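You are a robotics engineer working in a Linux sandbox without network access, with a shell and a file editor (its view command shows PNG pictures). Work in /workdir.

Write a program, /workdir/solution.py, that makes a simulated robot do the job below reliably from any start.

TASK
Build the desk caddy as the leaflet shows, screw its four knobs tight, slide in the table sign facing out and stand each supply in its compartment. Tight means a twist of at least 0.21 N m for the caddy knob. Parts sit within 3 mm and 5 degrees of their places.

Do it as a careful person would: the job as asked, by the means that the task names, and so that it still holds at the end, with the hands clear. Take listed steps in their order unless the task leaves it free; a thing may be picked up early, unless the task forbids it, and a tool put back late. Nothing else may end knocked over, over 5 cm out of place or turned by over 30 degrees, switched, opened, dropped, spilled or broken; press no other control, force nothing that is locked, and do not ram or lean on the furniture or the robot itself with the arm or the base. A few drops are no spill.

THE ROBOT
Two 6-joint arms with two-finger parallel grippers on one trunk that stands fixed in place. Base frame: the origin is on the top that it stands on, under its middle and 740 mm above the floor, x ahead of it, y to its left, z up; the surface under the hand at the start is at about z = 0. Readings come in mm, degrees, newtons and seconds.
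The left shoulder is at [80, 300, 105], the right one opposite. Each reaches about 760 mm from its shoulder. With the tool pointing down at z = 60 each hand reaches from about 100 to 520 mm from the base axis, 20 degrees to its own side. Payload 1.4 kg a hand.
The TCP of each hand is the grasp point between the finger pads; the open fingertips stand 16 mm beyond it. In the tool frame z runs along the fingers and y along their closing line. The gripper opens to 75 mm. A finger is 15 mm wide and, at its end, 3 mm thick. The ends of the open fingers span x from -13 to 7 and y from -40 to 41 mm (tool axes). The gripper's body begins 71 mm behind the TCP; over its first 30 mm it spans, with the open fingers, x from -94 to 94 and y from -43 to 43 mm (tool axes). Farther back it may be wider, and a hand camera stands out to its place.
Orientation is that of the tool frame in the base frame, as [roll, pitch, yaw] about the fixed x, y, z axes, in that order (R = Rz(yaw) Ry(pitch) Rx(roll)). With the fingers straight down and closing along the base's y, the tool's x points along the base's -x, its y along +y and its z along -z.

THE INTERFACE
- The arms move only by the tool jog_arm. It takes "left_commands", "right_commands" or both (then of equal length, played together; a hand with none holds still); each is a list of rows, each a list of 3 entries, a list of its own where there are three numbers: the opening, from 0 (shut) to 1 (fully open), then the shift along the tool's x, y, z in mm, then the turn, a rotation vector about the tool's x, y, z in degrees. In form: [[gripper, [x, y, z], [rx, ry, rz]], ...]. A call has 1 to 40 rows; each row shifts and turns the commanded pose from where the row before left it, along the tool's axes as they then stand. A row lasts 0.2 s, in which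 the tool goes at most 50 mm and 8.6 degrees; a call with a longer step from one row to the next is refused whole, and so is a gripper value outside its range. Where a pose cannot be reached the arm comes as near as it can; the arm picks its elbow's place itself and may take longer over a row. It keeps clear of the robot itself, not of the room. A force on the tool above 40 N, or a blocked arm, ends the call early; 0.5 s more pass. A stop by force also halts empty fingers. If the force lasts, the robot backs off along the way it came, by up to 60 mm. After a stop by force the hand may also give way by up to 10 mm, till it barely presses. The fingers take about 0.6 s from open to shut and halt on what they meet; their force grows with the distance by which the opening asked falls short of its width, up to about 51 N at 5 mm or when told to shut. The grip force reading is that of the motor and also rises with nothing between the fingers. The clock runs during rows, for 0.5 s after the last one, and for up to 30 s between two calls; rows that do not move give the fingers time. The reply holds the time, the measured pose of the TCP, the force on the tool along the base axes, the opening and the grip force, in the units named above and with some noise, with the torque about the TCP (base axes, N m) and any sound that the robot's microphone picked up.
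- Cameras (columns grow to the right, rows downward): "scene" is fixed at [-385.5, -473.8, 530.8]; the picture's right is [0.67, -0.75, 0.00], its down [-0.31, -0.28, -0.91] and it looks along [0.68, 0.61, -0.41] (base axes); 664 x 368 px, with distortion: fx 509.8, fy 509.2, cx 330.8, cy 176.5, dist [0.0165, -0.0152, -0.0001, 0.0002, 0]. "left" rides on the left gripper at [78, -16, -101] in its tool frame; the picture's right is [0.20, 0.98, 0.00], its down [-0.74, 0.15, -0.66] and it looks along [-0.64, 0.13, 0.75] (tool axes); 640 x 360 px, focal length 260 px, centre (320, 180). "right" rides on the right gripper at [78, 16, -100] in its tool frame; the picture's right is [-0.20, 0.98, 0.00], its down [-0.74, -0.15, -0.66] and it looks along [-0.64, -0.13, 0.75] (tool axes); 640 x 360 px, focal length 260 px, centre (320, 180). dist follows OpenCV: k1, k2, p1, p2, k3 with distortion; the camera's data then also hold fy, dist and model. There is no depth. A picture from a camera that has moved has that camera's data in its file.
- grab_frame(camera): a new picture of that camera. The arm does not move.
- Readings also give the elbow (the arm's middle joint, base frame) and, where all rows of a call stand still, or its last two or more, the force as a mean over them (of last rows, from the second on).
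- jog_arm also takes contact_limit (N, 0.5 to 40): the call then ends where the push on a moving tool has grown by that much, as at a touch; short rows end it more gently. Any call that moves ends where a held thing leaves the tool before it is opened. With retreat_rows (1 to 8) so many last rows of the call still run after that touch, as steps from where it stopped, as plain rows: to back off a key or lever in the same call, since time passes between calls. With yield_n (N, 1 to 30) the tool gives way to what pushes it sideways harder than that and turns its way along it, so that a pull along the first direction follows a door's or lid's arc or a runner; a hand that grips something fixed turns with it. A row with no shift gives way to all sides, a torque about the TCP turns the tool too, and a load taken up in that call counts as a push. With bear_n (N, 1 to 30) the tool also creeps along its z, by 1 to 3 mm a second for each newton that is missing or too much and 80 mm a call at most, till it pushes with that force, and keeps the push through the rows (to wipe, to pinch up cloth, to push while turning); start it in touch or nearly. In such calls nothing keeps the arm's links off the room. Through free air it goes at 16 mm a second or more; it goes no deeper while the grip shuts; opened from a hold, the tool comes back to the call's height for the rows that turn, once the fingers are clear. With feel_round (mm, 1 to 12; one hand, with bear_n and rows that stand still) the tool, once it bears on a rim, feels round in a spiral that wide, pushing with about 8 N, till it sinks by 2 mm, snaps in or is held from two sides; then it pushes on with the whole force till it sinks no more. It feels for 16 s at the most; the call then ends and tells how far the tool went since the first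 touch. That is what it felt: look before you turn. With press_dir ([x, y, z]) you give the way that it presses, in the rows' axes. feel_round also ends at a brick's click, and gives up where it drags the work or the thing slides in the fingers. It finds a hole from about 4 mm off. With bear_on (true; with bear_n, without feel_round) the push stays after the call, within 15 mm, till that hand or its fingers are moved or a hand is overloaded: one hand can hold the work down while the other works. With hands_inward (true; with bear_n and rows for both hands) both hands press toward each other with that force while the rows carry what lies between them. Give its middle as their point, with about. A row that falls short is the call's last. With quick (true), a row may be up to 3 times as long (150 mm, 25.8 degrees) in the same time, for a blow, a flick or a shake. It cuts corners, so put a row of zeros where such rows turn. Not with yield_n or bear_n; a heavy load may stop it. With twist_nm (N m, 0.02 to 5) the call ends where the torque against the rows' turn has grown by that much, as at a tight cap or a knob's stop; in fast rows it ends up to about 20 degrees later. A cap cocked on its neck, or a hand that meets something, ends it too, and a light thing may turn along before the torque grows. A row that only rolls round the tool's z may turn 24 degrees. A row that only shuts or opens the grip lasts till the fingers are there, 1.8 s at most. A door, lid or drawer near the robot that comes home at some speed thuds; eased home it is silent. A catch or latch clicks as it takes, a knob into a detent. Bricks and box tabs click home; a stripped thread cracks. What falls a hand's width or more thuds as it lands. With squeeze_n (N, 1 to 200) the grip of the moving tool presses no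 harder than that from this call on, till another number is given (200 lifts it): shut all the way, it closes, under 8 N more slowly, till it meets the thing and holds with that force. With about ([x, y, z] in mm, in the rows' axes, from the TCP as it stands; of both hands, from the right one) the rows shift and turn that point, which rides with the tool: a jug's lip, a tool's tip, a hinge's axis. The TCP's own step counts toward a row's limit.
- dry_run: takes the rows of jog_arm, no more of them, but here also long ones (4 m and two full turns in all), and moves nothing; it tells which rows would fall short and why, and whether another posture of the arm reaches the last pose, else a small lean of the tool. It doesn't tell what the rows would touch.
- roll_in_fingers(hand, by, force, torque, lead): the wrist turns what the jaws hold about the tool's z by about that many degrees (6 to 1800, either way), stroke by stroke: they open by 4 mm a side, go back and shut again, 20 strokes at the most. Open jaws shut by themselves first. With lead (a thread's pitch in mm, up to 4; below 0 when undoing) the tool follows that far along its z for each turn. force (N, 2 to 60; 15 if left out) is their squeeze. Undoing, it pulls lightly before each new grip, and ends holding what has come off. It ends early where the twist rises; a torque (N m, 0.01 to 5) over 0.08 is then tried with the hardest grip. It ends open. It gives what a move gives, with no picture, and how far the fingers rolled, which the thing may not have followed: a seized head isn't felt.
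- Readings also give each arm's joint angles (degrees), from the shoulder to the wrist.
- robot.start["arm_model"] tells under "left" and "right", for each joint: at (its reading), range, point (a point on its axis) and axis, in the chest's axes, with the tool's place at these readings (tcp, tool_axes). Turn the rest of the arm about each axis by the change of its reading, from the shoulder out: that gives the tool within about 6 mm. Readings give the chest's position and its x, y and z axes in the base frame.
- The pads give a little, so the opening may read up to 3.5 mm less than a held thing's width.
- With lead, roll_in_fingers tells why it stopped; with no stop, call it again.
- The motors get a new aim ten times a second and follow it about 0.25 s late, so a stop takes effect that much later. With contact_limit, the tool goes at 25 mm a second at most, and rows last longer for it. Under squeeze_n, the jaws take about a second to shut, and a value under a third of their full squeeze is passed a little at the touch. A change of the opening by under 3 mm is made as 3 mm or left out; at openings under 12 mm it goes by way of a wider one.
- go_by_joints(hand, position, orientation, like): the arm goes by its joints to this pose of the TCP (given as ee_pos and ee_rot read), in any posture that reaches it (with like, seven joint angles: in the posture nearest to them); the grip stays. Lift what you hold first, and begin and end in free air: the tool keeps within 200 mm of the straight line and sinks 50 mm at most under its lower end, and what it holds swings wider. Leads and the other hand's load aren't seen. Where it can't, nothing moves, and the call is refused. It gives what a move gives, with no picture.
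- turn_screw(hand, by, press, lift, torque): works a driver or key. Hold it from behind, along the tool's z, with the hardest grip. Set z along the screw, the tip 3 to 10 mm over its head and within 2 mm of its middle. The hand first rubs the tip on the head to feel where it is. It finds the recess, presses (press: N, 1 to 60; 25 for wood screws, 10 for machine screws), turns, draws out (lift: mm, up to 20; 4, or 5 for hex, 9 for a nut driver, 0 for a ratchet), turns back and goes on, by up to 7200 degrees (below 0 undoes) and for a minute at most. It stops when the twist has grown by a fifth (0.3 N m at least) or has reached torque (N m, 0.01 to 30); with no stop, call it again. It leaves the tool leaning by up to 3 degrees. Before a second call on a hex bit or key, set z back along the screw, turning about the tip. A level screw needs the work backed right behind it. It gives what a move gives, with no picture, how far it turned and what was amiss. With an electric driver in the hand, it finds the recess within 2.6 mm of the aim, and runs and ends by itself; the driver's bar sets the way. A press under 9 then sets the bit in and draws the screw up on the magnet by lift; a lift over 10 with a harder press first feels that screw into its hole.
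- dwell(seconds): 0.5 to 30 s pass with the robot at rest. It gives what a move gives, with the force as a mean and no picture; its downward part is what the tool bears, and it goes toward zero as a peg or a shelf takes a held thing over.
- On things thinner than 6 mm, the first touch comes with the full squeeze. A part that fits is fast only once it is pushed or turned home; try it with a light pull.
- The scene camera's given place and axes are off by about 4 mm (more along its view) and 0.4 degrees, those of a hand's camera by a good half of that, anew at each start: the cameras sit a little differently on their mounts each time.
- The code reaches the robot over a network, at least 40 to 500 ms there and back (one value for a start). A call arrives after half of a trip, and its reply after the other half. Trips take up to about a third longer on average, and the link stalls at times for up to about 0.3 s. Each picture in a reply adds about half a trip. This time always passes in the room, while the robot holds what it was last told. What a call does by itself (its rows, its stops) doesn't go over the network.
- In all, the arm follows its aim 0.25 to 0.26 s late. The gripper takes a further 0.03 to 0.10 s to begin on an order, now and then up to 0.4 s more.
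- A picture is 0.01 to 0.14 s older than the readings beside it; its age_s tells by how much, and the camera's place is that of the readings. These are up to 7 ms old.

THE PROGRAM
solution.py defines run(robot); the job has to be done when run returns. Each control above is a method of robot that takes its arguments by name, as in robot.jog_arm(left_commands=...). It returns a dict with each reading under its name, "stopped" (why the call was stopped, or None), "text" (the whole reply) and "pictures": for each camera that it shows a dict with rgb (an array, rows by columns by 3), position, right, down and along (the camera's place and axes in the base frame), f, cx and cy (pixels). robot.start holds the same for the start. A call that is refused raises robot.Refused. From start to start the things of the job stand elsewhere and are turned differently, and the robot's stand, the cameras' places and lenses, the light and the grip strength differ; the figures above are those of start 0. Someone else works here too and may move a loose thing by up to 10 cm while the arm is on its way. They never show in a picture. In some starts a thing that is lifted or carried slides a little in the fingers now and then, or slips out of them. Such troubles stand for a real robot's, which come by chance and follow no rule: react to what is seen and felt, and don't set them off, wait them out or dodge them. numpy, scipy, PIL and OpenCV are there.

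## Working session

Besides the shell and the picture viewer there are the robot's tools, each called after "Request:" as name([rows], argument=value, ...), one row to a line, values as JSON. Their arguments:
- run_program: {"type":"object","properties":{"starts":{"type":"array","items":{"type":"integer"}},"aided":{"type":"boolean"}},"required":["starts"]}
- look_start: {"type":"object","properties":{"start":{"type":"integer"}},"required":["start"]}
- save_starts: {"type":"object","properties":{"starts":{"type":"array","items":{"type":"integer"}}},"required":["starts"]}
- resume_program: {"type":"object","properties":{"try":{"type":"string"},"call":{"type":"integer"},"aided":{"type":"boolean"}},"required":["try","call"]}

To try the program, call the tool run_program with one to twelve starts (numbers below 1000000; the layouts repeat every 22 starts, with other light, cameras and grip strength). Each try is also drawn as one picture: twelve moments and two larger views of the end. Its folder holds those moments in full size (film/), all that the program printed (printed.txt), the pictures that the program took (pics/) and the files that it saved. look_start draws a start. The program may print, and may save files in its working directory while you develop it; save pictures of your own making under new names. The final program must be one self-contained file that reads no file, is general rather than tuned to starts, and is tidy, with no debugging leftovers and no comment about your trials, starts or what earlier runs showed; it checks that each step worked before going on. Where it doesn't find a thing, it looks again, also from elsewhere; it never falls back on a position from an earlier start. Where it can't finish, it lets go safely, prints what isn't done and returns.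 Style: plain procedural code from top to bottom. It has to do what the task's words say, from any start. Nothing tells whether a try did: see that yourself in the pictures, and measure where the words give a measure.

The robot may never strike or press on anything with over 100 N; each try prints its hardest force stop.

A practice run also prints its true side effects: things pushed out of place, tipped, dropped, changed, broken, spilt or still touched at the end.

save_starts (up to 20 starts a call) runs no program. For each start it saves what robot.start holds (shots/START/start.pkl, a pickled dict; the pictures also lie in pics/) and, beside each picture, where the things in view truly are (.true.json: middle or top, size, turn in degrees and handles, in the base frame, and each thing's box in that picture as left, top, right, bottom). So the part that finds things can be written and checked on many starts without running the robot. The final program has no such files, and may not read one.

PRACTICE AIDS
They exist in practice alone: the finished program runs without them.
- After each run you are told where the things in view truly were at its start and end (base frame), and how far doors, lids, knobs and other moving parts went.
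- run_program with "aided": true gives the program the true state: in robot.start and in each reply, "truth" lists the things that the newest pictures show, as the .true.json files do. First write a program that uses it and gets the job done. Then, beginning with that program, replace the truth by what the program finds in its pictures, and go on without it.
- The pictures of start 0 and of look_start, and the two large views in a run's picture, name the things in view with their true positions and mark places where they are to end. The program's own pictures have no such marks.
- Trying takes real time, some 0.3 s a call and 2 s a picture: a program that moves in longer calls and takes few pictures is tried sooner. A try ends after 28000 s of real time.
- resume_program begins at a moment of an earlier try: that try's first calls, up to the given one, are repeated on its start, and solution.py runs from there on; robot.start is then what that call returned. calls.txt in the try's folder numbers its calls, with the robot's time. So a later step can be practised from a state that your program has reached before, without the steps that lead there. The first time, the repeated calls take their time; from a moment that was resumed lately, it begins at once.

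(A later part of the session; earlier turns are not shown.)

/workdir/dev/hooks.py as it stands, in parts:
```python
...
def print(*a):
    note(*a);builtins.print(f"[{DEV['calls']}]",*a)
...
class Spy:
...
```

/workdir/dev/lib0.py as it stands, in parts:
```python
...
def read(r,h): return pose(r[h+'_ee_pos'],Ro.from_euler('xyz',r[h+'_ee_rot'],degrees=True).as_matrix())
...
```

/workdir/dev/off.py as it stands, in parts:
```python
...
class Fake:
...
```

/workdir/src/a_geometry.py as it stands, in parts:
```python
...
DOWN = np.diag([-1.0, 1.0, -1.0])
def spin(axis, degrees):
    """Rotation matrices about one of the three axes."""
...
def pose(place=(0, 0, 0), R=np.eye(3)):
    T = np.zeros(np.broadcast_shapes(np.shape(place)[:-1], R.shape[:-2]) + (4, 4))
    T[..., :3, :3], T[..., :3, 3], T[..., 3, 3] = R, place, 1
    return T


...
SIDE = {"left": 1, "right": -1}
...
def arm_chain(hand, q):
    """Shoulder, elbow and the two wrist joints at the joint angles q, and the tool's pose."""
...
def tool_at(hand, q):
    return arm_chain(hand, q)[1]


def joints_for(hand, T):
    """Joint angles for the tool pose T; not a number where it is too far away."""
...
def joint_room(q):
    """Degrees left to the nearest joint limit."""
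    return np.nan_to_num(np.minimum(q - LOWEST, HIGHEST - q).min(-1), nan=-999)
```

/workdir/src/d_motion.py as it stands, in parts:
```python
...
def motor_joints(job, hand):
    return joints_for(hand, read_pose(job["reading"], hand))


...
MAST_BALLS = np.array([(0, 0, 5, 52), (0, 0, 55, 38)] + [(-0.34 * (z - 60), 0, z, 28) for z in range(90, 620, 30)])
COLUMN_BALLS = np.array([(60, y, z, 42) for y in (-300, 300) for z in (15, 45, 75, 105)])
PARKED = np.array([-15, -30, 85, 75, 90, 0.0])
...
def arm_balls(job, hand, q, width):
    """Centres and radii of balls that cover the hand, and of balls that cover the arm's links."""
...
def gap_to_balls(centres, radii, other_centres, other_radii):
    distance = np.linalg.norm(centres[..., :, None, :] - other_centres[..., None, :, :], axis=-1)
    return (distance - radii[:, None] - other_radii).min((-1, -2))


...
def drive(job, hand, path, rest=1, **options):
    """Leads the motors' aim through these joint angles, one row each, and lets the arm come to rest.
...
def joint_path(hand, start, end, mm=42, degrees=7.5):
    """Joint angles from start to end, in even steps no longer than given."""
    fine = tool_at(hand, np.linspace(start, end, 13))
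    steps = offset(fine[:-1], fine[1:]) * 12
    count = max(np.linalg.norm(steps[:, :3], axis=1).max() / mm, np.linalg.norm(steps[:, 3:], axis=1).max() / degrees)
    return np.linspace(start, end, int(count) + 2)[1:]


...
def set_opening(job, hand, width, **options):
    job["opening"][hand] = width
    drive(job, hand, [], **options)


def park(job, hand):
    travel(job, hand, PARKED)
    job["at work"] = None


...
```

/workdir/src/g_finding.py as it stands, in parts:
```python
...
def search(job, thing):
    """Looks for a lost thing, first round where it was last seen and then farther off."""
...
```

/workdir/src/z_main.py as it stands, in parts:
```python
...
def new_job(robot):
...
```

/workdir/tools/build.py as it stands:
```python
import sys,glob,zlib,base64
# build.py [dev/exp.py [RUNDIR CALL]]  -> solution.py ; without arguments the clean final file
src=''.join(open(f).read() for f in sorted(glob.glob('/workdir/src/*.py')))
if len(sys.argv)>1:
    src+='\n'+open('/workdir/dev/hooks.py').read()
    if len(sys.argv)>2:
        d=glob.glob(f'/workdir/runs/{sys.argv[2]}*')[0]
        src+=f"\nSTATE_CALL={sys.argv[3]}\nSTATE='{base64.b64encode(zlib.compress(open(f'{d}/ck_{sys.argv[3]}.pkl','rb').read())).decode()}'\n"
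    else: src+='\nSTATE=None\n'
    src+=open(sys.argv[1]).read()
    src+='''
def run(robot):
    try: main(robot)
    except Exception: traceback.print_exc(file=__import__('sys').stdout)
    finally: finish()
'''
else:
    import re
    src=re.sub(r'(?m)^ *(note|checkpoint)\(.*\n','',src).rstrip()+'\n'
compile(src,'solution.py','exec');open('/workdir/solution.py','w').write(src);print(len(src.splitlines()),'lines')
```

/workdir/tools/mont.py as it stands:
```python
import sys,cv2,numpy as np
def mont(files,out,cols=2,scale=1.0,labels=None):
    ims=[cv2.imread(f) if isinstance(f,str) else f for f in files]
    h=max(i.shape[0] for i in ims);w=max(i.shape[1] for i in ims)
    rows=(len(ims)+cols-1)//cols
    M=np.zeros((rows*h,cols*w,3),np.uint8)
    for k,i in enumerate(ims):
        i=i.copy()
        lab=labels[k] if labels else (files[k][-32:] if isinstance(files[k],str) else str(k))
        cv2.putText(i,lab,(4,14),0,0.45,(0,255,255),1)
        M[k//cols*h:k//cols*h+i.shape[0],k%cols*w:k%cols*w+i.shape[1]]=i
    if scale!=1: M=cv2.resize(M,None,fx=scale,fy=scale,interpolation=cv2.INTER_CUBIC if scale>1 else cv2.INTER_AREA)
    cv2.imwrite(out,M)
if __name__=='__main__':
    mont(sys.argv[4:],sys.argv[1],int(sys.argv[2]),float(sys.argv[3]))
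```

```bash
cd /workdir && cat > dev/x10.py <<'EOF'
def main(robot):
    job=new_job(Spy(robot));hand='left';rng=np.random.default_rng(0);out=[];R=job['robot']
    for h in SIDE: park(job,h)
    set_opening(job,'right',0,rest=3);set_opening(job,hand,47,rest=3)
    def goto(q):
        T=tool_at(hand,q);t0=DEV['t']
        job['reading']=R.go_by_joints(hand=hand,position=T[:3,3].tolist(),orientation=Rotation.from_matrix(T[:3,:3]).as_euler('xyz',degrees=True).tolist(),like=[q[0],q[1],0,*q[2:]])
        job['aim'][hand]=q;print('goto',round(DEV['t']-t0,1),q-motor_joints(job,hand),job['reading']['text'].split('\n')[-4:-2],job['reading']['stopped'])
    for q in (PARKED,np.array([20,20,70,75,90,0.]),np.array([20,20,70,75,90,0.]),PARKED):
        goto(q);drive(job,hand,[]);print('  then',q-motor_joints(job,hand))
        for s in (3,-3):
            drive(job,hand,joint_path(hand,job['aim'][hand],job['aim'][hand]+s,5,1));print('  step',s,job['aim'][hand]-motor_joints(job,hand))
    for kind,centre,r0,r1,z1,a0,a1,count in (('column',(60,-300),55,130,110,0,150,260),('mast',(-10,0),70,190,220,-60,130,260)):
        N=60000;r=rng.uniform(r0,r1,N);a=rng.uniform(a0,a1,N);P=np.c_[centre[0]+r*np.cos(np.radians(a)),centre[1]+r*np.sin(np.radians(a)),rng.uniform(10,z1,N)]
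        T=pose(P,spin(Z,rng.uniform(0,360,N))@spin(Y,rng.uniform(-60,30,N))@DOWN);q=joints_for(hand,T);q=q[joint_room(q)>1]
        (c,r),(l,lr)=arm_balls(job,hand,q,47);B=COLUMN_BALLS[:4] if kind=='column' else MAST_BALLS
        g=gap_to_balls(np.concatenate([c,l],-2),np.r_[r,lr],B[:,:3],B[:,3]);q=q[(g>-10)&(g<15)];n=0
        for goal in q:
            T=tool_at(hand,goal);o=(T[:3,3]-[*centre,0])*[1,1,0];out_q=joints_for(hand,pose(o/np.linalg.norm(o)*75)@T)
            if not joint_room(out_q)>0: continue
            mid=np.array([min(out_q[0],40),*out_q[1:]]);Q=np.vstack([np.linspace(job['aim'][hand],mid,8),np.linspace(mid,out_q,8)[1:],np.linspace(out_q,goal,26)[1:]]);path=tool_at(hand,Q)
            rows=[[47/75,s[:3].tolist(),s[3:].tolist()] for s in map(offset,path[:-1],path[1:])]
            try: t=R.dry_run(left_commands=rows)['text']
            except robot.Refused as e: print('refused',e);continue
            out.append((kind,Q,t));n+=1
            if n==count: break
    pickle.dump(out,open('dry.pkl','wb'));print(len(out))
EOF
python3 tools/build.py dev/x10.py
```

```text
2080 lines
```

Request:
run_program(starts=[0], aided=true)

```text
start 0: the program ran to its end; ended at 121 s after 540 calls; force stops 0; side effects: none; picture: runs/033_start0/film.png
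truly, at the start (base frame, mm): caddy base middle [263.0, 215.0, 40.0], turned 87.0 degrees; corner post middle [325.0, 504.0, 33.0], turned 103.0 degrees; yellow caddy wall middle [294.0, 405.0, 36.0], turned -90.0 degrees; green caddy wall middle [338.0, 405.0, 36.0], turned -90.0 degrees; blue caddy wall middle [250.0, 405.0, 36.0], turned -90.0 degrees; lower divider middle [255.0, 45.0, 35.0], turned -90.0 degrees; upper divider middle [295.0, 45.0, 35.0], turned -90.0 degrees; table sign middle [190.0, 45.0, 30.0], turned -90.0 degrees; crayon tube middle [364.0, 60.0, 51.0], turned 76.0 degrees; glue stick middle [125.0, -156.0, 55.0], turned -11.0 degrees; glue bottle middle [73.0, 125.0, 65.0], turned -99.0 degrees; pencil tube middle [219.0, -61.0, 56.0], turned 62.0 degrees; caddy knob middle [404.0, 351.0, 7.0], turned 82.0 degrees; caddy knob middle [400.0, 182.0, 7.0], turned 50.0 degrees; caddy knob middle [140.0, -47.0, 7.0], turned 47.0 degrees; caddy knob middle [373.0, -66.0, 7.0], turned 137.0 degrees
truly, at the end (base frame, mm): caddy base middle [263.0, 215.0, 40.0], turned 87.0 degrees; corner post middle [325.0, 504.0, 33.0], turned 103.0 degrees; yellow caddy wall middle [294.0, 405.0, 36.0], turned -90.0 degrees; green caddy wall middle [338.0, 405.0, 36.0], turned -90.0 degrees; blue caddy wall middle [250.0, 405.0, 36.0], turned -90.0 degrees; lower divider middle [255.0, 45.0, 35.0], turned -90.0 degrees; upper divider middle [295.0, 45.0, 35.0], turned -90.0 degrees; table sign middle [190.0, 45.0, 30.0], turned -90.0 degrees; glue stick middle [125.0, -156.0, 55.0], turned -11.0 degrees; glue bottle middle [73.0, 125.0, 65.0], turned -99.0 degrees; pencil tube middle [219.0, -61.0, 56.0], turned 62.0 degrees; caddy knob middle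 [404.0, 351.0, 7.0], turned 82.0 degrees; caddy knob middle [400.0, 182.0, 7.0], turned 50.0 degrees; caddy knob middle [140.0, -47.0, 7.0], turned 47.0 degrees; green marker middle [293.0, -355.0, 20.0], turned -90.0 degrees; red marker middle [293.0, -308.0, 20.0], turned -90.0 degrees
[5] goto 0.9 [ 0.13  0.13  0.1  -0.23  0.24 -0.3 ] ['right_joint angles: [-15.1, -29.9, 0.0, 85.2, 74.8, 90.0, -0.1]', 'right_elbow: [-48.0, -270.9, 333.9]'] None
[6]   then [ 0.19  0.16  0.06 -0.21  0.29 -0.26]
[7]   step 3 [0.46 0.15 0.47 0.31 0.4  0.44]
[8]   step -3 [ 0.16 -0.05 -0.33 -0.42 -0.03 -0.02]
[9] goto 1.4 [ 0.07  0.17 -1.05  0.08  0.09  0.36] ['right_joint angles: [-15.2, -29.9, 0.0, 85.2, 74.8, 90.0, -0.1]', 'right_elbow: [-48.0, -270.9, 333.9]'] None
[10]   then [ 0.09  0.28 -1.19  0.21  0.1   0.37]
[11]   step 3 [ 0.24  0.7  -0.07  0.35  0.27  0.36]
[12]   step -3 [-0.48 -0.75 -0.4  -0.46 -0.51 -0.47]
[13] goto 0.9 [-0.39 -0.71 -0.39 -0.4  -0.49 -0.38] ['right_joint angles: [-15.1, -29.9, 0.0, 85.2, 74.8, 90.0, -0.1]', 'right_elbow: [-48.0, -270.9, 333.9]'] None
[14]   then [-0.38 -0.74 -0.33 -0.44 -0.49 -0.37]
[15]   step 3 [0.43 0.59 0.03 0.48 0.51 0.65]
[16]   step -3 [-0.38 -0.85 -0.5  -0.26 -0.61 -0.46]
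[17] goto 1.5 [-0.15 -0.31  0.5   0.6  -0.31 -0.41] ['right_joint angles: [-15.2, -29.9, 0.0, 85.3, 74.8, 90.0, -0.1]', 'right_elbow: [-48.0, -270.9, 333.9]'] None
[18]   then [ 0.05  0.01  0.51  0.38  0.05 -0.28]
[19]   step 3 [-0.1   0.12  0.52  0.38 -0.01  0.1 ]
[20]   step -3 [-0.36 -0.18 -0.22 -0.6  -0.42 -0.36]
[540] 520
```

```bash
cd /workdir && cat > dev/sc1.py <<'EOF'
exec(open('/workdir/dev/off.py').read())
import re,collections
D=pickle.load(open('/workdir/runs/033_start0/dry.pkl','rb'))
job=new_job(Fake(0));S=[]
print(collections.Counter((k,(re.search(r'\(row \d+: ([^;]*)',t) or [0,'ok'])[1]) for k,Q,t in D))
for k,Q,t in D:
    m=re.search(r'\(row (\d+): ([^;]*); short by (\S+) mm',t)
    if m and int(m[1])>=17 and 'meet' in m[2]: n=int(m[1]);S.append((k,Q[n-1],Q[n],m[2],float(m[3])))
pickle.dump(S,open('/workdir/dev/sc.pkl','wb'))
for k in ('column','mast'):
    ok=np.array([Q[-1] for kk,Q,t in D if kk==k and 'every row' in t]).reshape(-1,6)
    B=COLUMN_BALLS[:4] if k=='column' else MAST_BALLS
    for what in ('body','other arm'):
        q=np.array([s[1] for s in S if s[0]==k and what in s[3]]).reshape(-1,6)
        if not len(q): continue
        (c,r),(l,lr)=arm_balls(job,'left',q,47);C=np.concatenate([c,l],-2);R=np.r_[r,lr]
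        d=np.linalg.norm(C[:,:,None]-B[:,:3],axis=-1)-R[:,None]-B[:,3];i=d.min(2).argmin(1);j=d.min(1).argmin(1);g=d.min((1,2))
        print(k,what,len(q),'gap pct',np.percentile(g,[0,10,50,90,100]))
        for b in np.unique(i): print('   ball',b,(i==b).sum(),np.percentile(g[i==b],[0,50,100]),collections.Counter(j[i==b].tolist()).most_common(4))
    print('ok',len(ok))
EOF
python3 dev/sc1.py
```

```text
Counter({('column', "the arm would meet the robot's body"): 164, ('mast', "the arm would meet the robot's body"): 159, ('mast', 'ok'): 100, ('column', 'the arm would meet the other arm'): 95, ('column', 'ok'): 1, ('mast', 'the arm would meet the other arm'): 1})
column body 87 gap pct [ 7.37 32.35 51.24 64.   74.78]
   ball 3 4 [37.27 56.74 74.78] [(2, 3), (0, 1)]
   ball 7 3 [57.03 57.1  64.37] [(3, 2), (2, 1)]
   ball 9 13 [39.31 56.44 64.23] [(3, 11), (2, 2)]
   ball 10 8 [50.82 56.45 64.91] [(2, 4), (3, 4)]
   ball 11 1 [61.83 61.83 61.83] [(0, 1)]
   ball 14 5 [17.74 60.76 70.03] [(1, 2), (2, 2), (0, 1)]
   ball 18 4 [28.9  39.52 52.61] [(3, 4)]
   ball 20 22 [32.34 50.41 70.36] [(3, 21), (2, 1)]
   ball 21 8 [22.28 48.33 54.78] [(2, 5), (1, 2), (3, 1)]
   ball 22 8 [33.44 44.26 63.05] [(3, 8)]
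   ball 23 3 [47.04 57.9  67.75] [(3, 3)]
   ball 26 2 [40.44 41.35 42.26] [(3, 2)]
   ball 30 6 [ 7.37 30.97 43.72] [(3, 4), (1, 1), (2, 1)]
column other arm 82 gap pct [ 1.78 17.41 24.57 40.51 59.85]
   ball 0 3 [ 1.78 17.28 20.03] [(3, 2), (2, 1)]
   ball 2 1 [21.99 21.99 21.99] [(2, 1)]
   ball 3 4 [19.91 28.17 56.2 ] [(3, 4)]
   ball 5 3 [17.63 17.68 31.2 ] [(3, 3)]
   ball 6 2 [32.43 41.98 51.52] [(3, 2)]
   ball 7 2 [33.34 34.39 35.44] [(3, 2)]
   ball 8 3 [17.45 27.49 33.39] [(3, 3)]
   ball 14 14 [ 9.83 20.32 25.88] [(3, 12), (1, 1), (2, 1)]
   ball 16 7 [16.59 21.69 47.34] [(3, 7)]
   ball 17 2 [18.84 20.58 22.32] [(3, 2)]
   ball 18 5 [22.24 28.76 50.38] [(3, 5)]
   ball 19 7 [16.14 19.54 30.67] [(3, 5), (2, 2)]
   ball 20 14 [23.95 34.22 59.85] [(3, 13), (2, 1)]
   ball 21 6 [16.21 18.67 34.26] [(3, 5), (2, 1)]
   ball 22 4 [34.98 37.87 56.6 ] [(3, 4)]
   ball 23 5 [26.41 30.87 51.11] [(3, 5)]
ok 1
mast body 114 gap pct [-9.7   4.76 14.02 29.95 41.17]
   ball 0 1 [6.83 6.83 6.83] [(1, 1)]
   ball 3 2 [12.19 13.57 14.94] [(1, 2)]
   ball 8 1 [8.46 8.46 8.46] [(1, 1)]
   ball 9 1 [10.44 10.44 10.44] [(1, 1)]
   ball 10 3 [ 8.38 23.93 30.83] [(1, 2), (5, 1)]
   ball 11 10 [ 4.03  9.05 16.14] [(0, 9), (1, 1)]
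   ball 13 2 [6.24 7.11 7.98] [(1, 1), (0, 1)]
   ball 14 1 [6.34 6.34 6.34] [(1, 1)]
   ball 15 2 [10.94 11.84 12.74] [(1, 2)]
   ball 16 1 [9.49 9.49 9.49] [(1, 1)]
   ball 17 3 [ 7.12 12.08 22.08] [(1, 3)]
   ball 18 1 [18.19 18.19 18.19] [(1, 1)]
   ball 19 3 [5.83 8.18 9.05] [(1, 3)]
   ball 20 10 [ 5.18 16.55 32.6 ] [(1, 5), (4, 3), (6, 1), (7, 1)]
   ball 21 6 [ 1.76  5.61 27.78] [(2, 3), (1, 2), (5, 1)]
   ball 22 35 [ 4.75 18.66 37.4 ] [(4, 8), (7, 6), (5, 5), (1, 5)]
   ball 23 17 [ 4.79 18.68 36.36] [(6, 5), (7, 3), (4, 2), (8, 2)]
   ball 24 1 [34.18 34.18 34.18] [(6, 1)]
   ball 28 2 [26.97 34.07 41.17] [(6, 1), (7, 1)]
   ball 29 1 [-6.41 -6.41 -6.41] [(2, 1)]
   ball 30 5 [-9.7  -3.27 39.71] [(1, 1), (5, 1), (0, 1), (2, 1)]
   ball 39 2 [2.58 2.73 2.88] [(7, 1), (8, 1)]
   ball 41 1 [33.16 33.16 33.16] [(8, 1)]
   ball 42 3 [ 0.43 20.51 35.69] [(6, 3)]
ok 100
```

```bash
cd /workdir && cat > dev/sc2.py <<'EOF'
exec(open('/workdir/dev/off.py').read())
import re
D=pickle.load(open('/workdir/runs/033_start0/dry.pkl','rb'));job=new_job(Fake(0))
free=[];B={'body':[],'other':[]}
for k,Q,t in D:
    m=re.search(r'\(row (\d+): ([^;]*); short by (\S+) mm',t);n=int(m[1]) if m else len(Q)
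    if n>=17: free+=list(Q[14:n])
    if m and n>=17: B['body' if 'body' in m[2] else 'other'].append(Q[n])
free=np.array(free);(c,r),(l,lr)=arm_balls(job,'left',free,47)
# carve free space: top views at several heights
ims=[]
for z in (10,40,70,100,130,170,220,280):
    im=np.full((520,300,3),255,np.uint8)
    C=c.reshape(-1,3);R=np.tile(r,len(c));m=np.abs(C[:,2]-z)<R
    for p,rr in zip(C[m],np.sqrt(R[m]**2-(C[m,2]-z)**2)): cv2.circle(im,(int(p[0]+120),int(140-p[1])),int(rr),(180,180,180),-1)
    cv2.circle(im,(180,440),42,(0,0,255),1)
    for b in MAST_BALLS:
        if abs(b[2]-z)<b[3]: cv2.circle(im,(int(b[0]+120),140),int(np.sqrt(b[3]**2-(b[2]-z)**2)),(255,0,0),1)
    cv2.putText(im,f'z={z}',(5,20),0,.6,0,1);im[:,-1]=0;ims.append(im)
cv2.imwrite('/workdir/v/v1.png',np.vstack([np.hstack(ims[:4]),np.hstack(ims[4:])]))
EOF
python3 dev/sc2.py
```

```text
(no output)
```

View /workdir/v/v1.png

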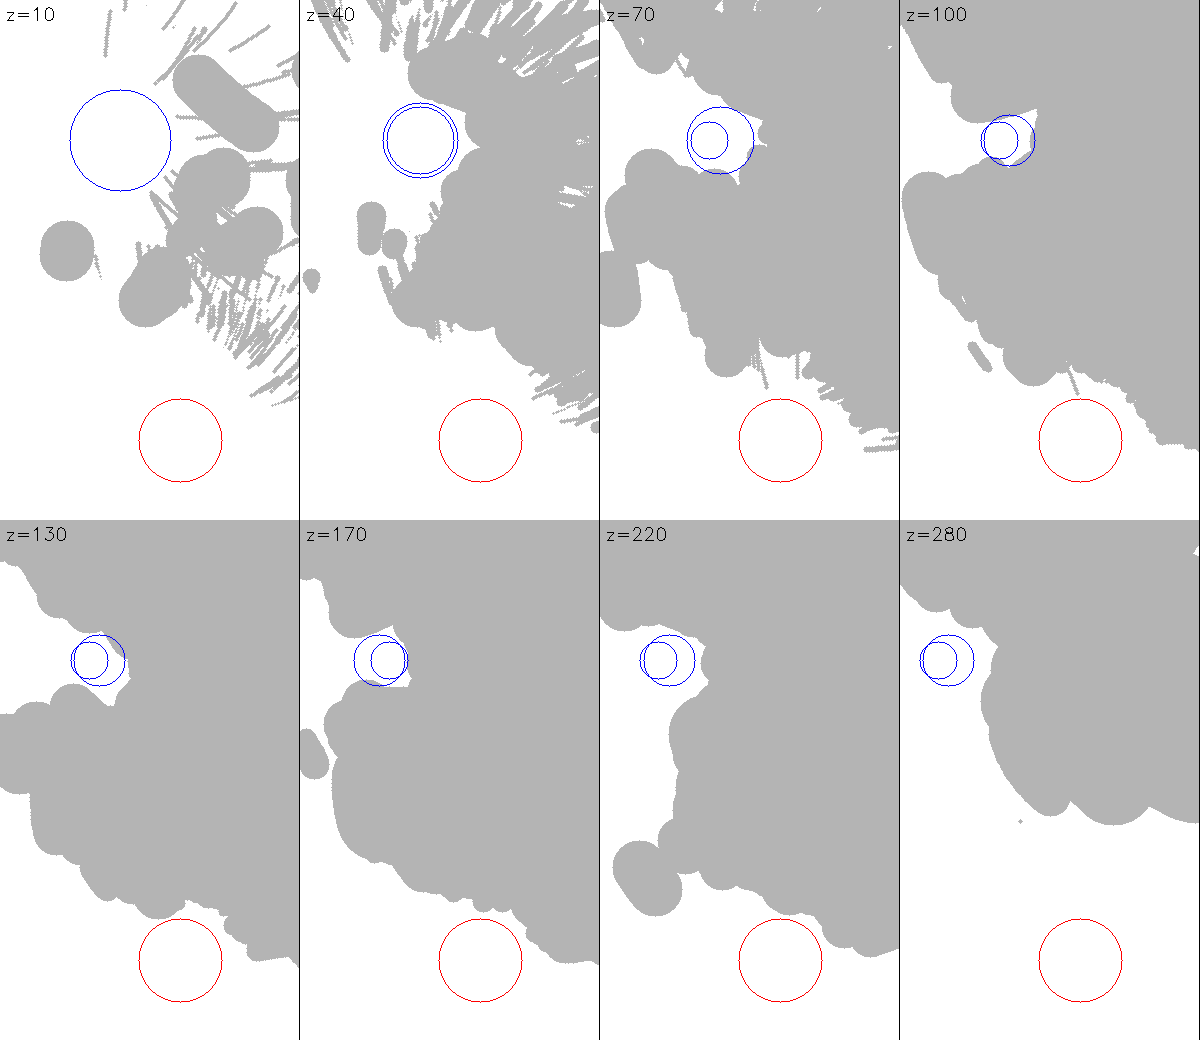

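```bash
cd /workdir && cat > dev/sc3.py <<'EOF'
exec(open('/workdir/dev/off.py').read())
S=pickle.load(open('/workdir/dev/sc.pkl','rb'));job=new_job(Fake(0))
q=np.array([s[1] for s in S if s[0]=='column' and 'body' in s[3]]);T=tool_at('left',q)
o=np.argsort(q[:,0])
for a,t in list(zip(q[o],T[o]))[::3]:
    J,_=arm_chain('left',a);print(a.round(0),'tcp',t[:3,3].round(0),'z',t[:3,2].round(1),'x',t[:3,0].round(1),'elbow',J[1].round(0),'wrist',J[2].round(0),J[3].round(0))
EOF
python3 dev/sc3.py
```

```text
[ 73.  41.  70.  48.  39. -63.] tcp [ 107. -211.   72.] z [-0.7 -0.4 -0.6] x [ 0.5  0.3 -0.8] elbow [117. 115. 304.] wrist [ 191. -125.  273.] [ 199. -151.  204.]
[ 75.  47.  66.  42.  57. -50.] tcp [ 138. -230.   22.] z [-0.4 -0.5 -0.8] x [ 0.5  0.6 -0.6] elbow [115.  95. 286.] wrist [ 180. -145.  245.] [ 188. -175.  177.]
[ 76.  47.  60.  41.  56. -42.] tcp [ 127. -258.   62.] z [-0.4 -0.6 -0.7] x [ 0.4  0.5 -0.7] elbow [111.  93. 285.] wrist [ 172. -151.  272.] [ 182. -189.  210.]
[ 78.  41.  73.  42.  71. -36.] tcp [ 133. -202.   27.] z [-0.2 -0.4 -0.9] x [ 0.4  0.8 -0.5] elbow [ 99. 110. 304.] wrist [ 148. -133.  261.] [ 154. -163.  193.]
[ 79.  35.  81.  33.  74. -26.] tcp [ 129. -200.   39.] z [-0.2 -0.5 -0.8] x [ 0.3  0.8 -0.6] elbow [ 93. 131. 321.] wrist [ 140. -111.  265.] [ 147. -147.  201.]
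[ 79.  52.  61.  27. 118.  29.] tcp [ 229. -275.   30.] z [ 0.6 -0.5 -0.7] x [-0.5  0.4 -0.7] elbow [102.  77. 269.] wrist [ 148. -168.  231.] [ 157. -215.  174.]
[ 80.  36.  82.  56.  78. 116.] tcp [  68. -168.   26.] z [-0.2 -0.1 -1. ] x [-0.8 -0.6  0.2] elbow [ 90. 126. 317.] wrist [ 132. -114.  251.] [ 133. -121.  178.]
[ 82.  34.  80.  39.  80. -20.] tcp [ 115. -184.   46.] z [-0.1 -0.5 -0.9] x [ 0.2  0.9 -0.5] elbow [ 84. 135. 324.] wrist [ 120. -110.  279.] [ 125. -144.  213.]
[ 82.  41.  80.   7. 121.  22.] tcp [ 210. -272.   58.] z [ 0.6 -0.6 -0.5] x [-0.4  0.4 -0.9] elbow [ 86. 108. 304.] wrist [ 118. -131.  228.] [ 126. -189.  183.]
[83. 30. 92. 12. 93.  3.] tcp [ 135. -228.   55.] z [ 0.2 -0.7 -0.7] x [-0.1  0.7 -0.7] elbow [ 79. 150. 334.] wrist [110. -88. 254.] [ 117. -140.  202.]
[ 83.  42.  70.  69.  93. 104.] tcp [  82. -156.   22.] z [ 0.  0. -1.] x [-0.9 -0.4 -0. ] elbow [ 85. 104. 300.] wrist [ 116. -144.  264.] [ 116. -143.  190.]
[ 83.  31.  88.  33.  78. -21.] tcp [  97. -179.   37.] z [-0.2 -0.5 -0.9] x [ 0.3  0.8 -0.5] elbow [ 79. 145. 331.] wrist [107. -97. 267.] [ 112. -132.  202.]
[ 83.  40.  77.  37. 111.  36.] tcp [ 154. -201.   20.] z [ 0.4 -0.4 -0.8] x [-0.6  0.6 -0.6] elbow [ 82. 112. 308.] wrist [ 110. -132.  249.] [ 114. -164.  183.]
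[ 84.  22. 122. -22.  92.   2.] tcp [ 118. -186.   19.] z [ 0.1 -0.8 -0.5] x [-0.1  0.5 -0.8] elbow [ 73. 181. 350.] wrist [ 93.  -9. 186.] [100. -71. 146.]
[ 85.  32.  85.  44.  69. -47.] tcp [  74. -154.   28.] z [-0.3 -0.3 -0.9] x [ 0.6  0.6 -0.5] elbow [ 75. 139. 328.] wrist [  98. -104.  266.] [ 101. -128.  196.]
[ 85.  53.  49.  67. 113.  61.] tcp [ 134. -207.   33.] z [ 0.4 -0.2 -0.9] x [-0.8  0.3 -0.4] elbow [ 81.  71. 265.] wrist [ 104. -180.  275.] [ 105. -196.  202.]
[  85.   44.   69.   68.   88. -102.] tcp [ 136. -155.   16.] z [-0.  0. -1.] x [ 1.  -0.1 -0. ] elbow [ 77.  98. 295.] wrist [  98. -151.  258.] [  98. -150.  184.]
[ 86.  16. 115.   3.  66. -21.] tcp [  41. -159.   53.] z [-0.4 -0.7 -0.6] x [ 0.3  0.6 -0.8] elbow [ 67. 207. 359.] wrist [ 84. -17. 244.] [ 88. -70. 193.]
[ 86.  32.  91.  30.  80. -18.] tcp [  77. -171.   16.] z [-0.1 -0.5 -0.9] x [ 0.2  0.8 -0.5] elbow [ 71. 141. 329.] wrist [ 86. -97. 248.] [  89. -131.  183.]
[ 87.  35.  85.  37. 114.  42.] tcp [ 129. -177.   24.] z [ 0.4 -0.3 -0.8] x [-0.6  0.5 -0.6] elbow [ 70. 130. 322.] wrist [  85. -112.  255.] [  86. -143.  187.]
[ 88.  32.  80.  51.  68. -50.] tcp [  45. -155.   54.] z [-0.4 -0.3 -0.9] x [ 0.7  0.5 -0.5] elbow [ 65. 139. 328.] wrist [  74. -110.  292.] [  75. -132.  221.]
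[ 89.  32.  86.  41.  65. -48.] tcp [  26. -162.   35.] z [-0.4 -0.3 -0.8] x [ 0.7  0.5 -0.5] elbow [ 62. 142. 330.] wrist [  66. -103.  268.] [  67. -130.  199.]
[  90.   40.   75.   64.   91. -113.] tcp [ 107. -157.   15.] z [ 0. -0. -1.] x [ 0.9 -0.4  0. ] elbow [ 62. 109. 306.] wrist [  64. -138.  255.] [  64. -139.  181.]
[ 90.  44.  63.  74.  81. -96.] tcp [  76. -155.   37.] z [-0.2  0.  -1. ] x [ 1.  -0.1 -0.2] elbow [ 60.  98. 296.] wrist [  59. -154.  282.] [  59. -153.  208.]
[ 90.  29.  94.  18. 125.  35.] tcp [ 131. -201.   57.] z [ 0.6 -0.5 -0.6] x [-0.5  0.4 -0.8] elbow [ 59. 153. 336.] wrist [ 57. -86. 254.] [  57. -133.  197.]
[ 93.  42.  68.  71.  91. -99.] tcp [  81. -157.   39.] z [ 0. -0. -1.] x [ 1.  -0.2  0. ] elbow [ 48. 105. 302.] wrist [  34. -146.  278.] [  34. -146.  204.]
[  96.   35.   83.   53.  115. -110.] tcp [ 117. -171.   52.] z [ 0.4 -0.2 -0.9] x [ 0.8 -0.4  0.4] elbow [ 42. 128. 320.] wrist [  16. -115.  255.] [  15. -126.  182.]
[ 99.  27.  94.  25. 115.  33.] tcp [  37. -181.   44.] z [ 0.3 -0.6 -0.8] x [-0.4  0.6 -0.7] elbow [ 39. 160. 339.] wrist [  3. -77. 261.] [  -3. -117.  199.]
[102.  33.  95.  34. 145.  69.] tcp [  79. -155.   21.] z [ 0.8 -0.3 -0.5] x [-0.5  0.2 -0.8] elbow [ 26. 138. 325.] wrist [-21. -86. 220.] [ -26. -108.  150.]
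```

```bash
cd /workdir && wc -l src/* && cat src/d_motion.py
```

```text
   145 src/a_geometry.py
   104 src/b_models.py
    80 src/bb_kinds.py
   224 src/c_vision.py
   259 src/d_motion.py
   301 src/e_looking.py
    76 src/f_survey.py
   170 src/g_finding.py
   194 src/h_planning.py
   361 src/i_skills.py
    90 src/z_main.py
  2004 total
# ---------------------------------------------------------------- where the hands really are

def read_pose(reading, hand):
    return pose(reading[hand + "_ee_pos"], Rotation.from_euler("xyz", reading[hand + "_ee_rot"], degrees=True).as_matrix())


def motor_joints(job, hand):
    return joints_for(hand, read_pose(job["reading"], hand))


def true_pose(job, hand, q=None):
    """The fingers' real pose at these motor readings, or at the present ones."""
    error = job["error"][hand]
    return pose(error[6:]) @ tool_at(hand, (motor_joints(job, hand) if q is None else q) + error[:6])


def joints_to_reach(job, hand, T):
    """The motor readings at which the fingers really have the pose T."""
    error = job["error"][hand]
    return joints_for(hand, pose(-error[6:]) @ T) - error[:6]


def other(hand):
    return "left" if hand == "right" else "right"


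# ---------------------------------------------------------------- keeping clear

FINGER_BALLS = np.array([(3, 1.5, 13, 3), (-5, 1.5, 7, 3), (4, 2.5, 2, 4), (-15, 2, 0, 4), (2, 3, -12, 6), (-24, 2, -12, 6),
                         (0, 6, -28, 9), (-37, 4, -28, 8), (0, 10, -47, 13), (-52, 6, -50, 12), (2, 13, -60, 14)])
BODY_BALLS = np.array([(x, y, -90, 24) for x in (-70, -38, -4) for y in (-20, 20)] + [(-44, 0, -125, 45), (40, 0, -112, 16)])
MAST_BALLS = np.array([(0, 0, 5, 52), (0, 0, 55, 38)] + [(-0.34 * (z - 60), 0, z, 28) for z in range(90, 620, 30)])
COLUMN_BALLS = np.array([(60, y, z, 42) for y in (-300, 300) for z in (15, 45, 75, 105)])
PARKED = np.array([-15, -30, 85, 75, 90, 0.0])
LEAFLET_SLOPE, LEAFLET_HEIGHT, WRIST_OFF_AXIS = 0.4, 290, 65
NEAREST_LEAFLET, NEAREST_WALL = 400, 570
OVER_EVERYTHING, OVER_CLUTTER = 145, 65


def arm_balls(job, hand, q, width):
    """Centres and radii of balls that cover the hand, and of balls that cover the arm's links."""
    error = job["error"][hand]
    joints, T = arm_chain(hand, q + error[:6])
    fingers = [FINGER_BALLS * [1, s, 1, 1] + [0, s * width / 2, 0, 0] for s in (1, -1)]
    local = np.vstack(fingers + [BODY_BALLS, [[*apply(job["mount"][hand], np.array([0, 0, -10])), 28]]])
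    links = joints[:1] + [a + (b - a) * k / count for a, b, count in zip(joints, joints[1:], (5, 5, 1)) for k in range(1, count + 1)]
    return (apply(T, local[:, :3]) + error[6:], local[:, 3]), (np.stack(links, -2) + error[6:], np.full(len(links), 44.0))


def gap_to_thing(thing, centres, radii):
    model, local = thing["model"], apply(inv(thing["pose"]), centres)[..., None, :]
    beyond = np.maximum(model["low"] - local, local - model["high"])
    round_ones = model["cylinders"]
    beside = np.linalg.norm(local[..., :2] - round_ones[:, :2], axis=-1) - round_ones[:, 2]
    over = np.maximum(round_ones[:, 3] - local[..., Z], local[..., Z] - round_ones[:, 4])
    gaps = [np.linalg.norm(np.maximum(d, 0), axis=-1) + np.minimum(d.max(-1), 0) for d in (beyond, np.stack([beside, over], -1))]
    return (np.concatenate(gaps, -1).min(-1) - radii).min(-1)


def gap_to_balls(centres, radii, other_centres, other_radii):
    distance = np.linalg.norm(centres[..., :, None, :] - other_centres[..., None, :, :], axis=-1)
    return (distance - radii[:, None] - other_radii).min((-1, -2))


def gap_to_room(job, centres, radii):
    """Clearance from the leaflets that lean at the far side of the table and from the walls."""
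    x, y, z = np.moveaxis(centres, -1, 0)
    front, (right, left) = np.interp(y, *job["far edge"]), job["side edges"]
    leaflet = np.maximum((front + LEAFLET_SLOPE * z - x) / np.hypot(1, LEAFLET_SLOPE), z - LEAFLET_HEIGHT)
    return (np.minimum.reduce([leaflet, job["back wall"] - x, left - y, y - right]) - radii).min(-1)


def gap_to_fixtures(job, centres, radii):
    """Clearance from the room and from the camera's mast."""
    return np.minimum(gap_to_room(job, centres, radii), gap_to_balls(centres, radii, MAST_BALLS[:, :3], MAST_BALLS[:, 3]))


def gap_to_things(job, centres, radii, ignore=None):
    """For each row of balls, the least gap to what stands on the table."""
    gap = np.full(len(centres), 999.0)
    for thing in standing_things(job) + job["racks"]:
        near = np.linalg.norm(centres - thing["pose"][:3, 3], axis=-1) - radii < 190
        rows, columns = near.any(1), near.any(0)
        if rows.any() and thing is not ignore:
            gap[rows] = np.minimum(gap[rows], gap_to_thing(thing, centres[rows][:, columns], radii[columns]))
    return gap


def clearance(job, hand, q, width, load=None, ignore=None):
    """For each row of q, the least gap from the arm and its load to anything else, and their least height."""
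    (centres, radii), (links, link_radii) = arm_balls(job, hand, q, width)
    if load:
        carried = apply(true_pose(job, hand, q) @ load["grip"], load["model"]["points"][::3])
        centres, radii = np.concatenate([centres, carried], -2), np.r_[radii, np.zeros(carried.shape[-2])]
    lowest = (centres[..., Z] - radii).min(-1)
    gaps = [gap_to_balls(centres, radii, COLUMN_BALLS[:, :3], COLUMN_BALLS[:, 3]),
            gap_to_balls(centres, radii, links[..., :5, :], link_radii[:5]),
            ((links[..., -1, :] - arm_root(hand)) * spin(Z, -SIDE[hand] * q[..., 0])[..., X]).sum(-1) - WRIST_OFF_AXIS]
    centres, radii = np.concatenate([centres, links], -2), np.r_[radii, link_radii]
    gaps += [gap_to_fixtures(job, centres, radii), gap_to_things(job, centres, radii, ignore)]
    for their_centres, their_radii in arm_balls(job, other(hand), PARKED, 75):
        gaps.append(gap_to_balls(centres, radii, their_centres[::2], their_radii[::2] + 20 * (their_centres[::2, Z] > 200)))
    return np.nan_to_num([np.min(gaps, 0), lowest], nan=-999)


def standing_things(job):
    """What stands on the table by itself; parts that are built in belong to the caddy's shape."""
    return [t for t in job["things"] if t["state"] == "loose"]


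# ---------------------------------------------------------------- moving

FRICTION_LAG = np.array([0.35, 0.55, 0.4, 0.55, 0.6, 0.35])


def drive(job, hand, path, rest=1, **options):
    """Leads the motors' aim through these joint angles, one row each, and lets the arm come to rest.

    Returns whether a twist that was asked for ended the move; any other stop is a mishap.
    """
    aims = np.vstack([job["aim"][hand], *path])
    poses, opening = tool_at(hand, aims), float(np.clip(job["opening"][hand] / 75, 0, 1))
    rows = [[opening, step[:3].tolist(), step[3:].tolist()] for step in map(offset, poses[:-1], poses[1:])]
    rows += [[opening, [0, 0, 0], [0, 0, 0]]] * rest
    for step in np.diff(aims, axis=0):
        job["play"][hand] = np.clip(job["play"][hand] + step, -FRICTION_LAG, FRICTION_LAG)
    for first in range(0, len(rows), 40):
        job["reading"] = job["robot"].jog_arm(**{hand + "_commands": rows[first:first + 40]}, **options)
        stop = job["reading"]["stopped"] or "out of reach" in job["reading"]["text"] and "a pose is out of reach"
        if stop:
            job["aim"][hand] = motor_joints(job, hand)
            if "twist_nm" in options and ("twist" in stop or "torque" in stop):
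                return True
            raise RuntimeError(stop.split(";")[0])
    job["aim"][hand] = aims[-1]
    return False


def joint_path(hand, start, end, mm=42, degrees=7.5):
    """Joint angles from start to end, in even steps no longer than given."""
    fine = tool_at(hand, np.linspace(start, end, 13))
    steps = offset(fine[:-1], fine[1:]) * 12
    count = max(np.linalg.norm(steps[:, :3], axis=1).max() / mm, np.linalg.norm(steps[:, 3:], axis=1).max() / degrees)
    return np.linspace(start, end, int(count) + 2)[1:]


def straight_path(job, hand, start, end, mm=30, degrees=6):
    """Motor angles that lead the fingers straight from one real pose to another."""
    step = offset(start, end)
    count = int(max(np.linalg.norm(step[:3]) / mm, np.linalg.norm(step[3:]) / degrees)) + 1
    return joints_to_reach(job, hand, between(start, end, count))


def move_straight(job, hand, goal, mm=30, degrees=6, **options):
    path = straight_path(job, hand, true_pose(job, hand, job["aim"][hand]), goal, mm, degrees)
    if joint_room(path).min() < 0.2:
        raise RuntimeError("a pose is out of reach")
    drive(job, hand, path, **options)


def lifted(hand, q, height, inward):
    """A posture with the wrist higher and nearer to the arm's root; the hand tilts outward as far as it has to."""
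    T = tool_at(hand, q)
    wrist = apply(T, WRIST_IN_TOOL)
    out = (wrist - arm_root(hand)) * [1, 1, 0]
    reach = np.linalg.norm(out)
    goal = wrist + [0, 0, height] - out / reach * min(inward, reach - 170)
    for tilt in range(0, 70, 5):
        R = Rotation.from_rotvec(np.cross(out / reach, [0, 0, 1]) * tilt, degrees=True).as_matrix() @ T[:3, :3]
        higher = joints_for(hand, pose(goal - R @ WRIST_IN_TOOL, R))
        if joint_room(higher) > min(1.0, joint_room(q)):
            return higher
    return q


def free_way(job, hand, start, end):
    """A path between two postures that keeps clear of everything and, away from its ends, well over the table; or None."""
    width, load = max(job["opening"][hand], job["reading"][hand + "_gripper_width"]), job["held"][hand]
    end_gaps, end_heights = clearance(job, hand, np.array([start, end]), width, load)
    for height, inward in ((0, 0), (40, 0), (80, 0), (130, 0), (80, 100), (180, 60), (130, 200), (220, 300)):
        stops = [start, lifted(hand, start, height, inward), lifted(hand, end, height, inward), end] if height else [start, end]
        fine = np.vstack([joint_path(hand, a, b, 15, 5) for a, b in zip(stops, stops[1:])])
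        from_ends = np.linalg.norm(tool_at(hand, fine)[:, None, :3, 3] - tool_at(hand, np.array([start, end]))[:, :3, 3], axis=2)
        gaps, heights = clearance(job, hand, fine, width, load)
        if ((gaps >= np.minimum(22, (end_gaps - 2 + 0.1 * from_ends).min(1))).all()
                and (heights >= np.minimum(job["floor"], (end_heights - 4 + 0.4 * from_ends).min(1))).all()):
            return np.vstack([joint_path(hand, a, b) for a, b in zip(stops, stops[1:])])
    return None


def travel_if_free(job, hand, q):
    """Takes the arm through free air to this posture, with the other one parked; tells whether there was a way."""
    path = free_way(job, hand, job["aim"][hand], q)
    if path is None:
        return False
    if job["at work"] == other(hand):
        park(job, other(hand))
    job["at work"] = hand
    drive(job, hand, path)
    now = motor_joints(job, hand)
    job["aim"][hand] = np.clip(job["aim"][hand], now - 2.5, now + 2.5)
    return True


def travel(job, hand, q):
    if not travel_if_free(job, hand, q):
        raise RuntimeError("there is no free way")


def set_opening(job, hand, width, **options):
    job["opening"][hand] = width
    drive(job, hand, [], **options)


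def park(job, hand):
    travel(job, hand, PARKED)
    job["at work"] = None


def usual_lag(lags):
    return np.mean([lag for lag, _ in lags[-4:]], 0)


def approach(job, hand, goal, lags, back):
    """Backs off and comes to the goal with every joint well under way in the direction that it will keep.

    The joints' friction then leaves much the same lag behind the aim each time; lags collects it.
    """
    q = joints_to_reach(job, hand, goal)
    run_up = joints_to_reach(job, hand, pose(back) @ goal) - q
    sense = lags[0][1] if lags else np.where(run_up < 0, -1, 1)
    q = q + (usual_lag(lags) if lags else -FRICTION_LAG * sense)
    away = q + sense * np.maximum(np.abs(run_up), 1.3)
    if not min(joint_room(q), joint_room(away)) > 0.2:
        raise RuntimeError("a pose is out of reach")
    drive(job, hand, np.vstack([joint_path(hand, job["aim"][hand], away, 25, 5), [away], joint_path(hand, away, q, 3, 1)]))
    lags.append((job["aim"][hand] - motor_joints(job, hand), sense))


def settle(job, hand, goal, allowed):
    """Corrects the aim a little, across the joints' friction, till the fingers are this near to the goal."""
    for _ in range(5):
        miss = np.abs(offset(goal, true_pose(job, hand)))
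        note("settle", offset(goal, true_pose(job, hand)))
        if (miss < allowed).all() or miss[:3].max() > 12:
            break
        move = joints_to_reach(job, hand, goal) - motor_joints(job, hand)
        slack = (FRICTION_LAG * np.sign(move) - job["play"][hand]) * (np.abs(move) > 0.12)
        drive(job, hand, joint_path(hand, job["aim"][hand], job["aim"][hand] + move + slack, 4, 3))
    if (np.abs(offset(goal, true_pose(job, hand))) > 2 * np.array(allowed)).any():
        raise RuntimeError("the hand does not come to its place")


def carry_on(job, hand, shift, mm=8, **options):
    """Moves the aim straight on by this shift in the room's axes."""
    start = true_pose(job, hand, job["aim"][hand])
    move_straight(job, hand, pose(shift) @ start, mm, **options)
```

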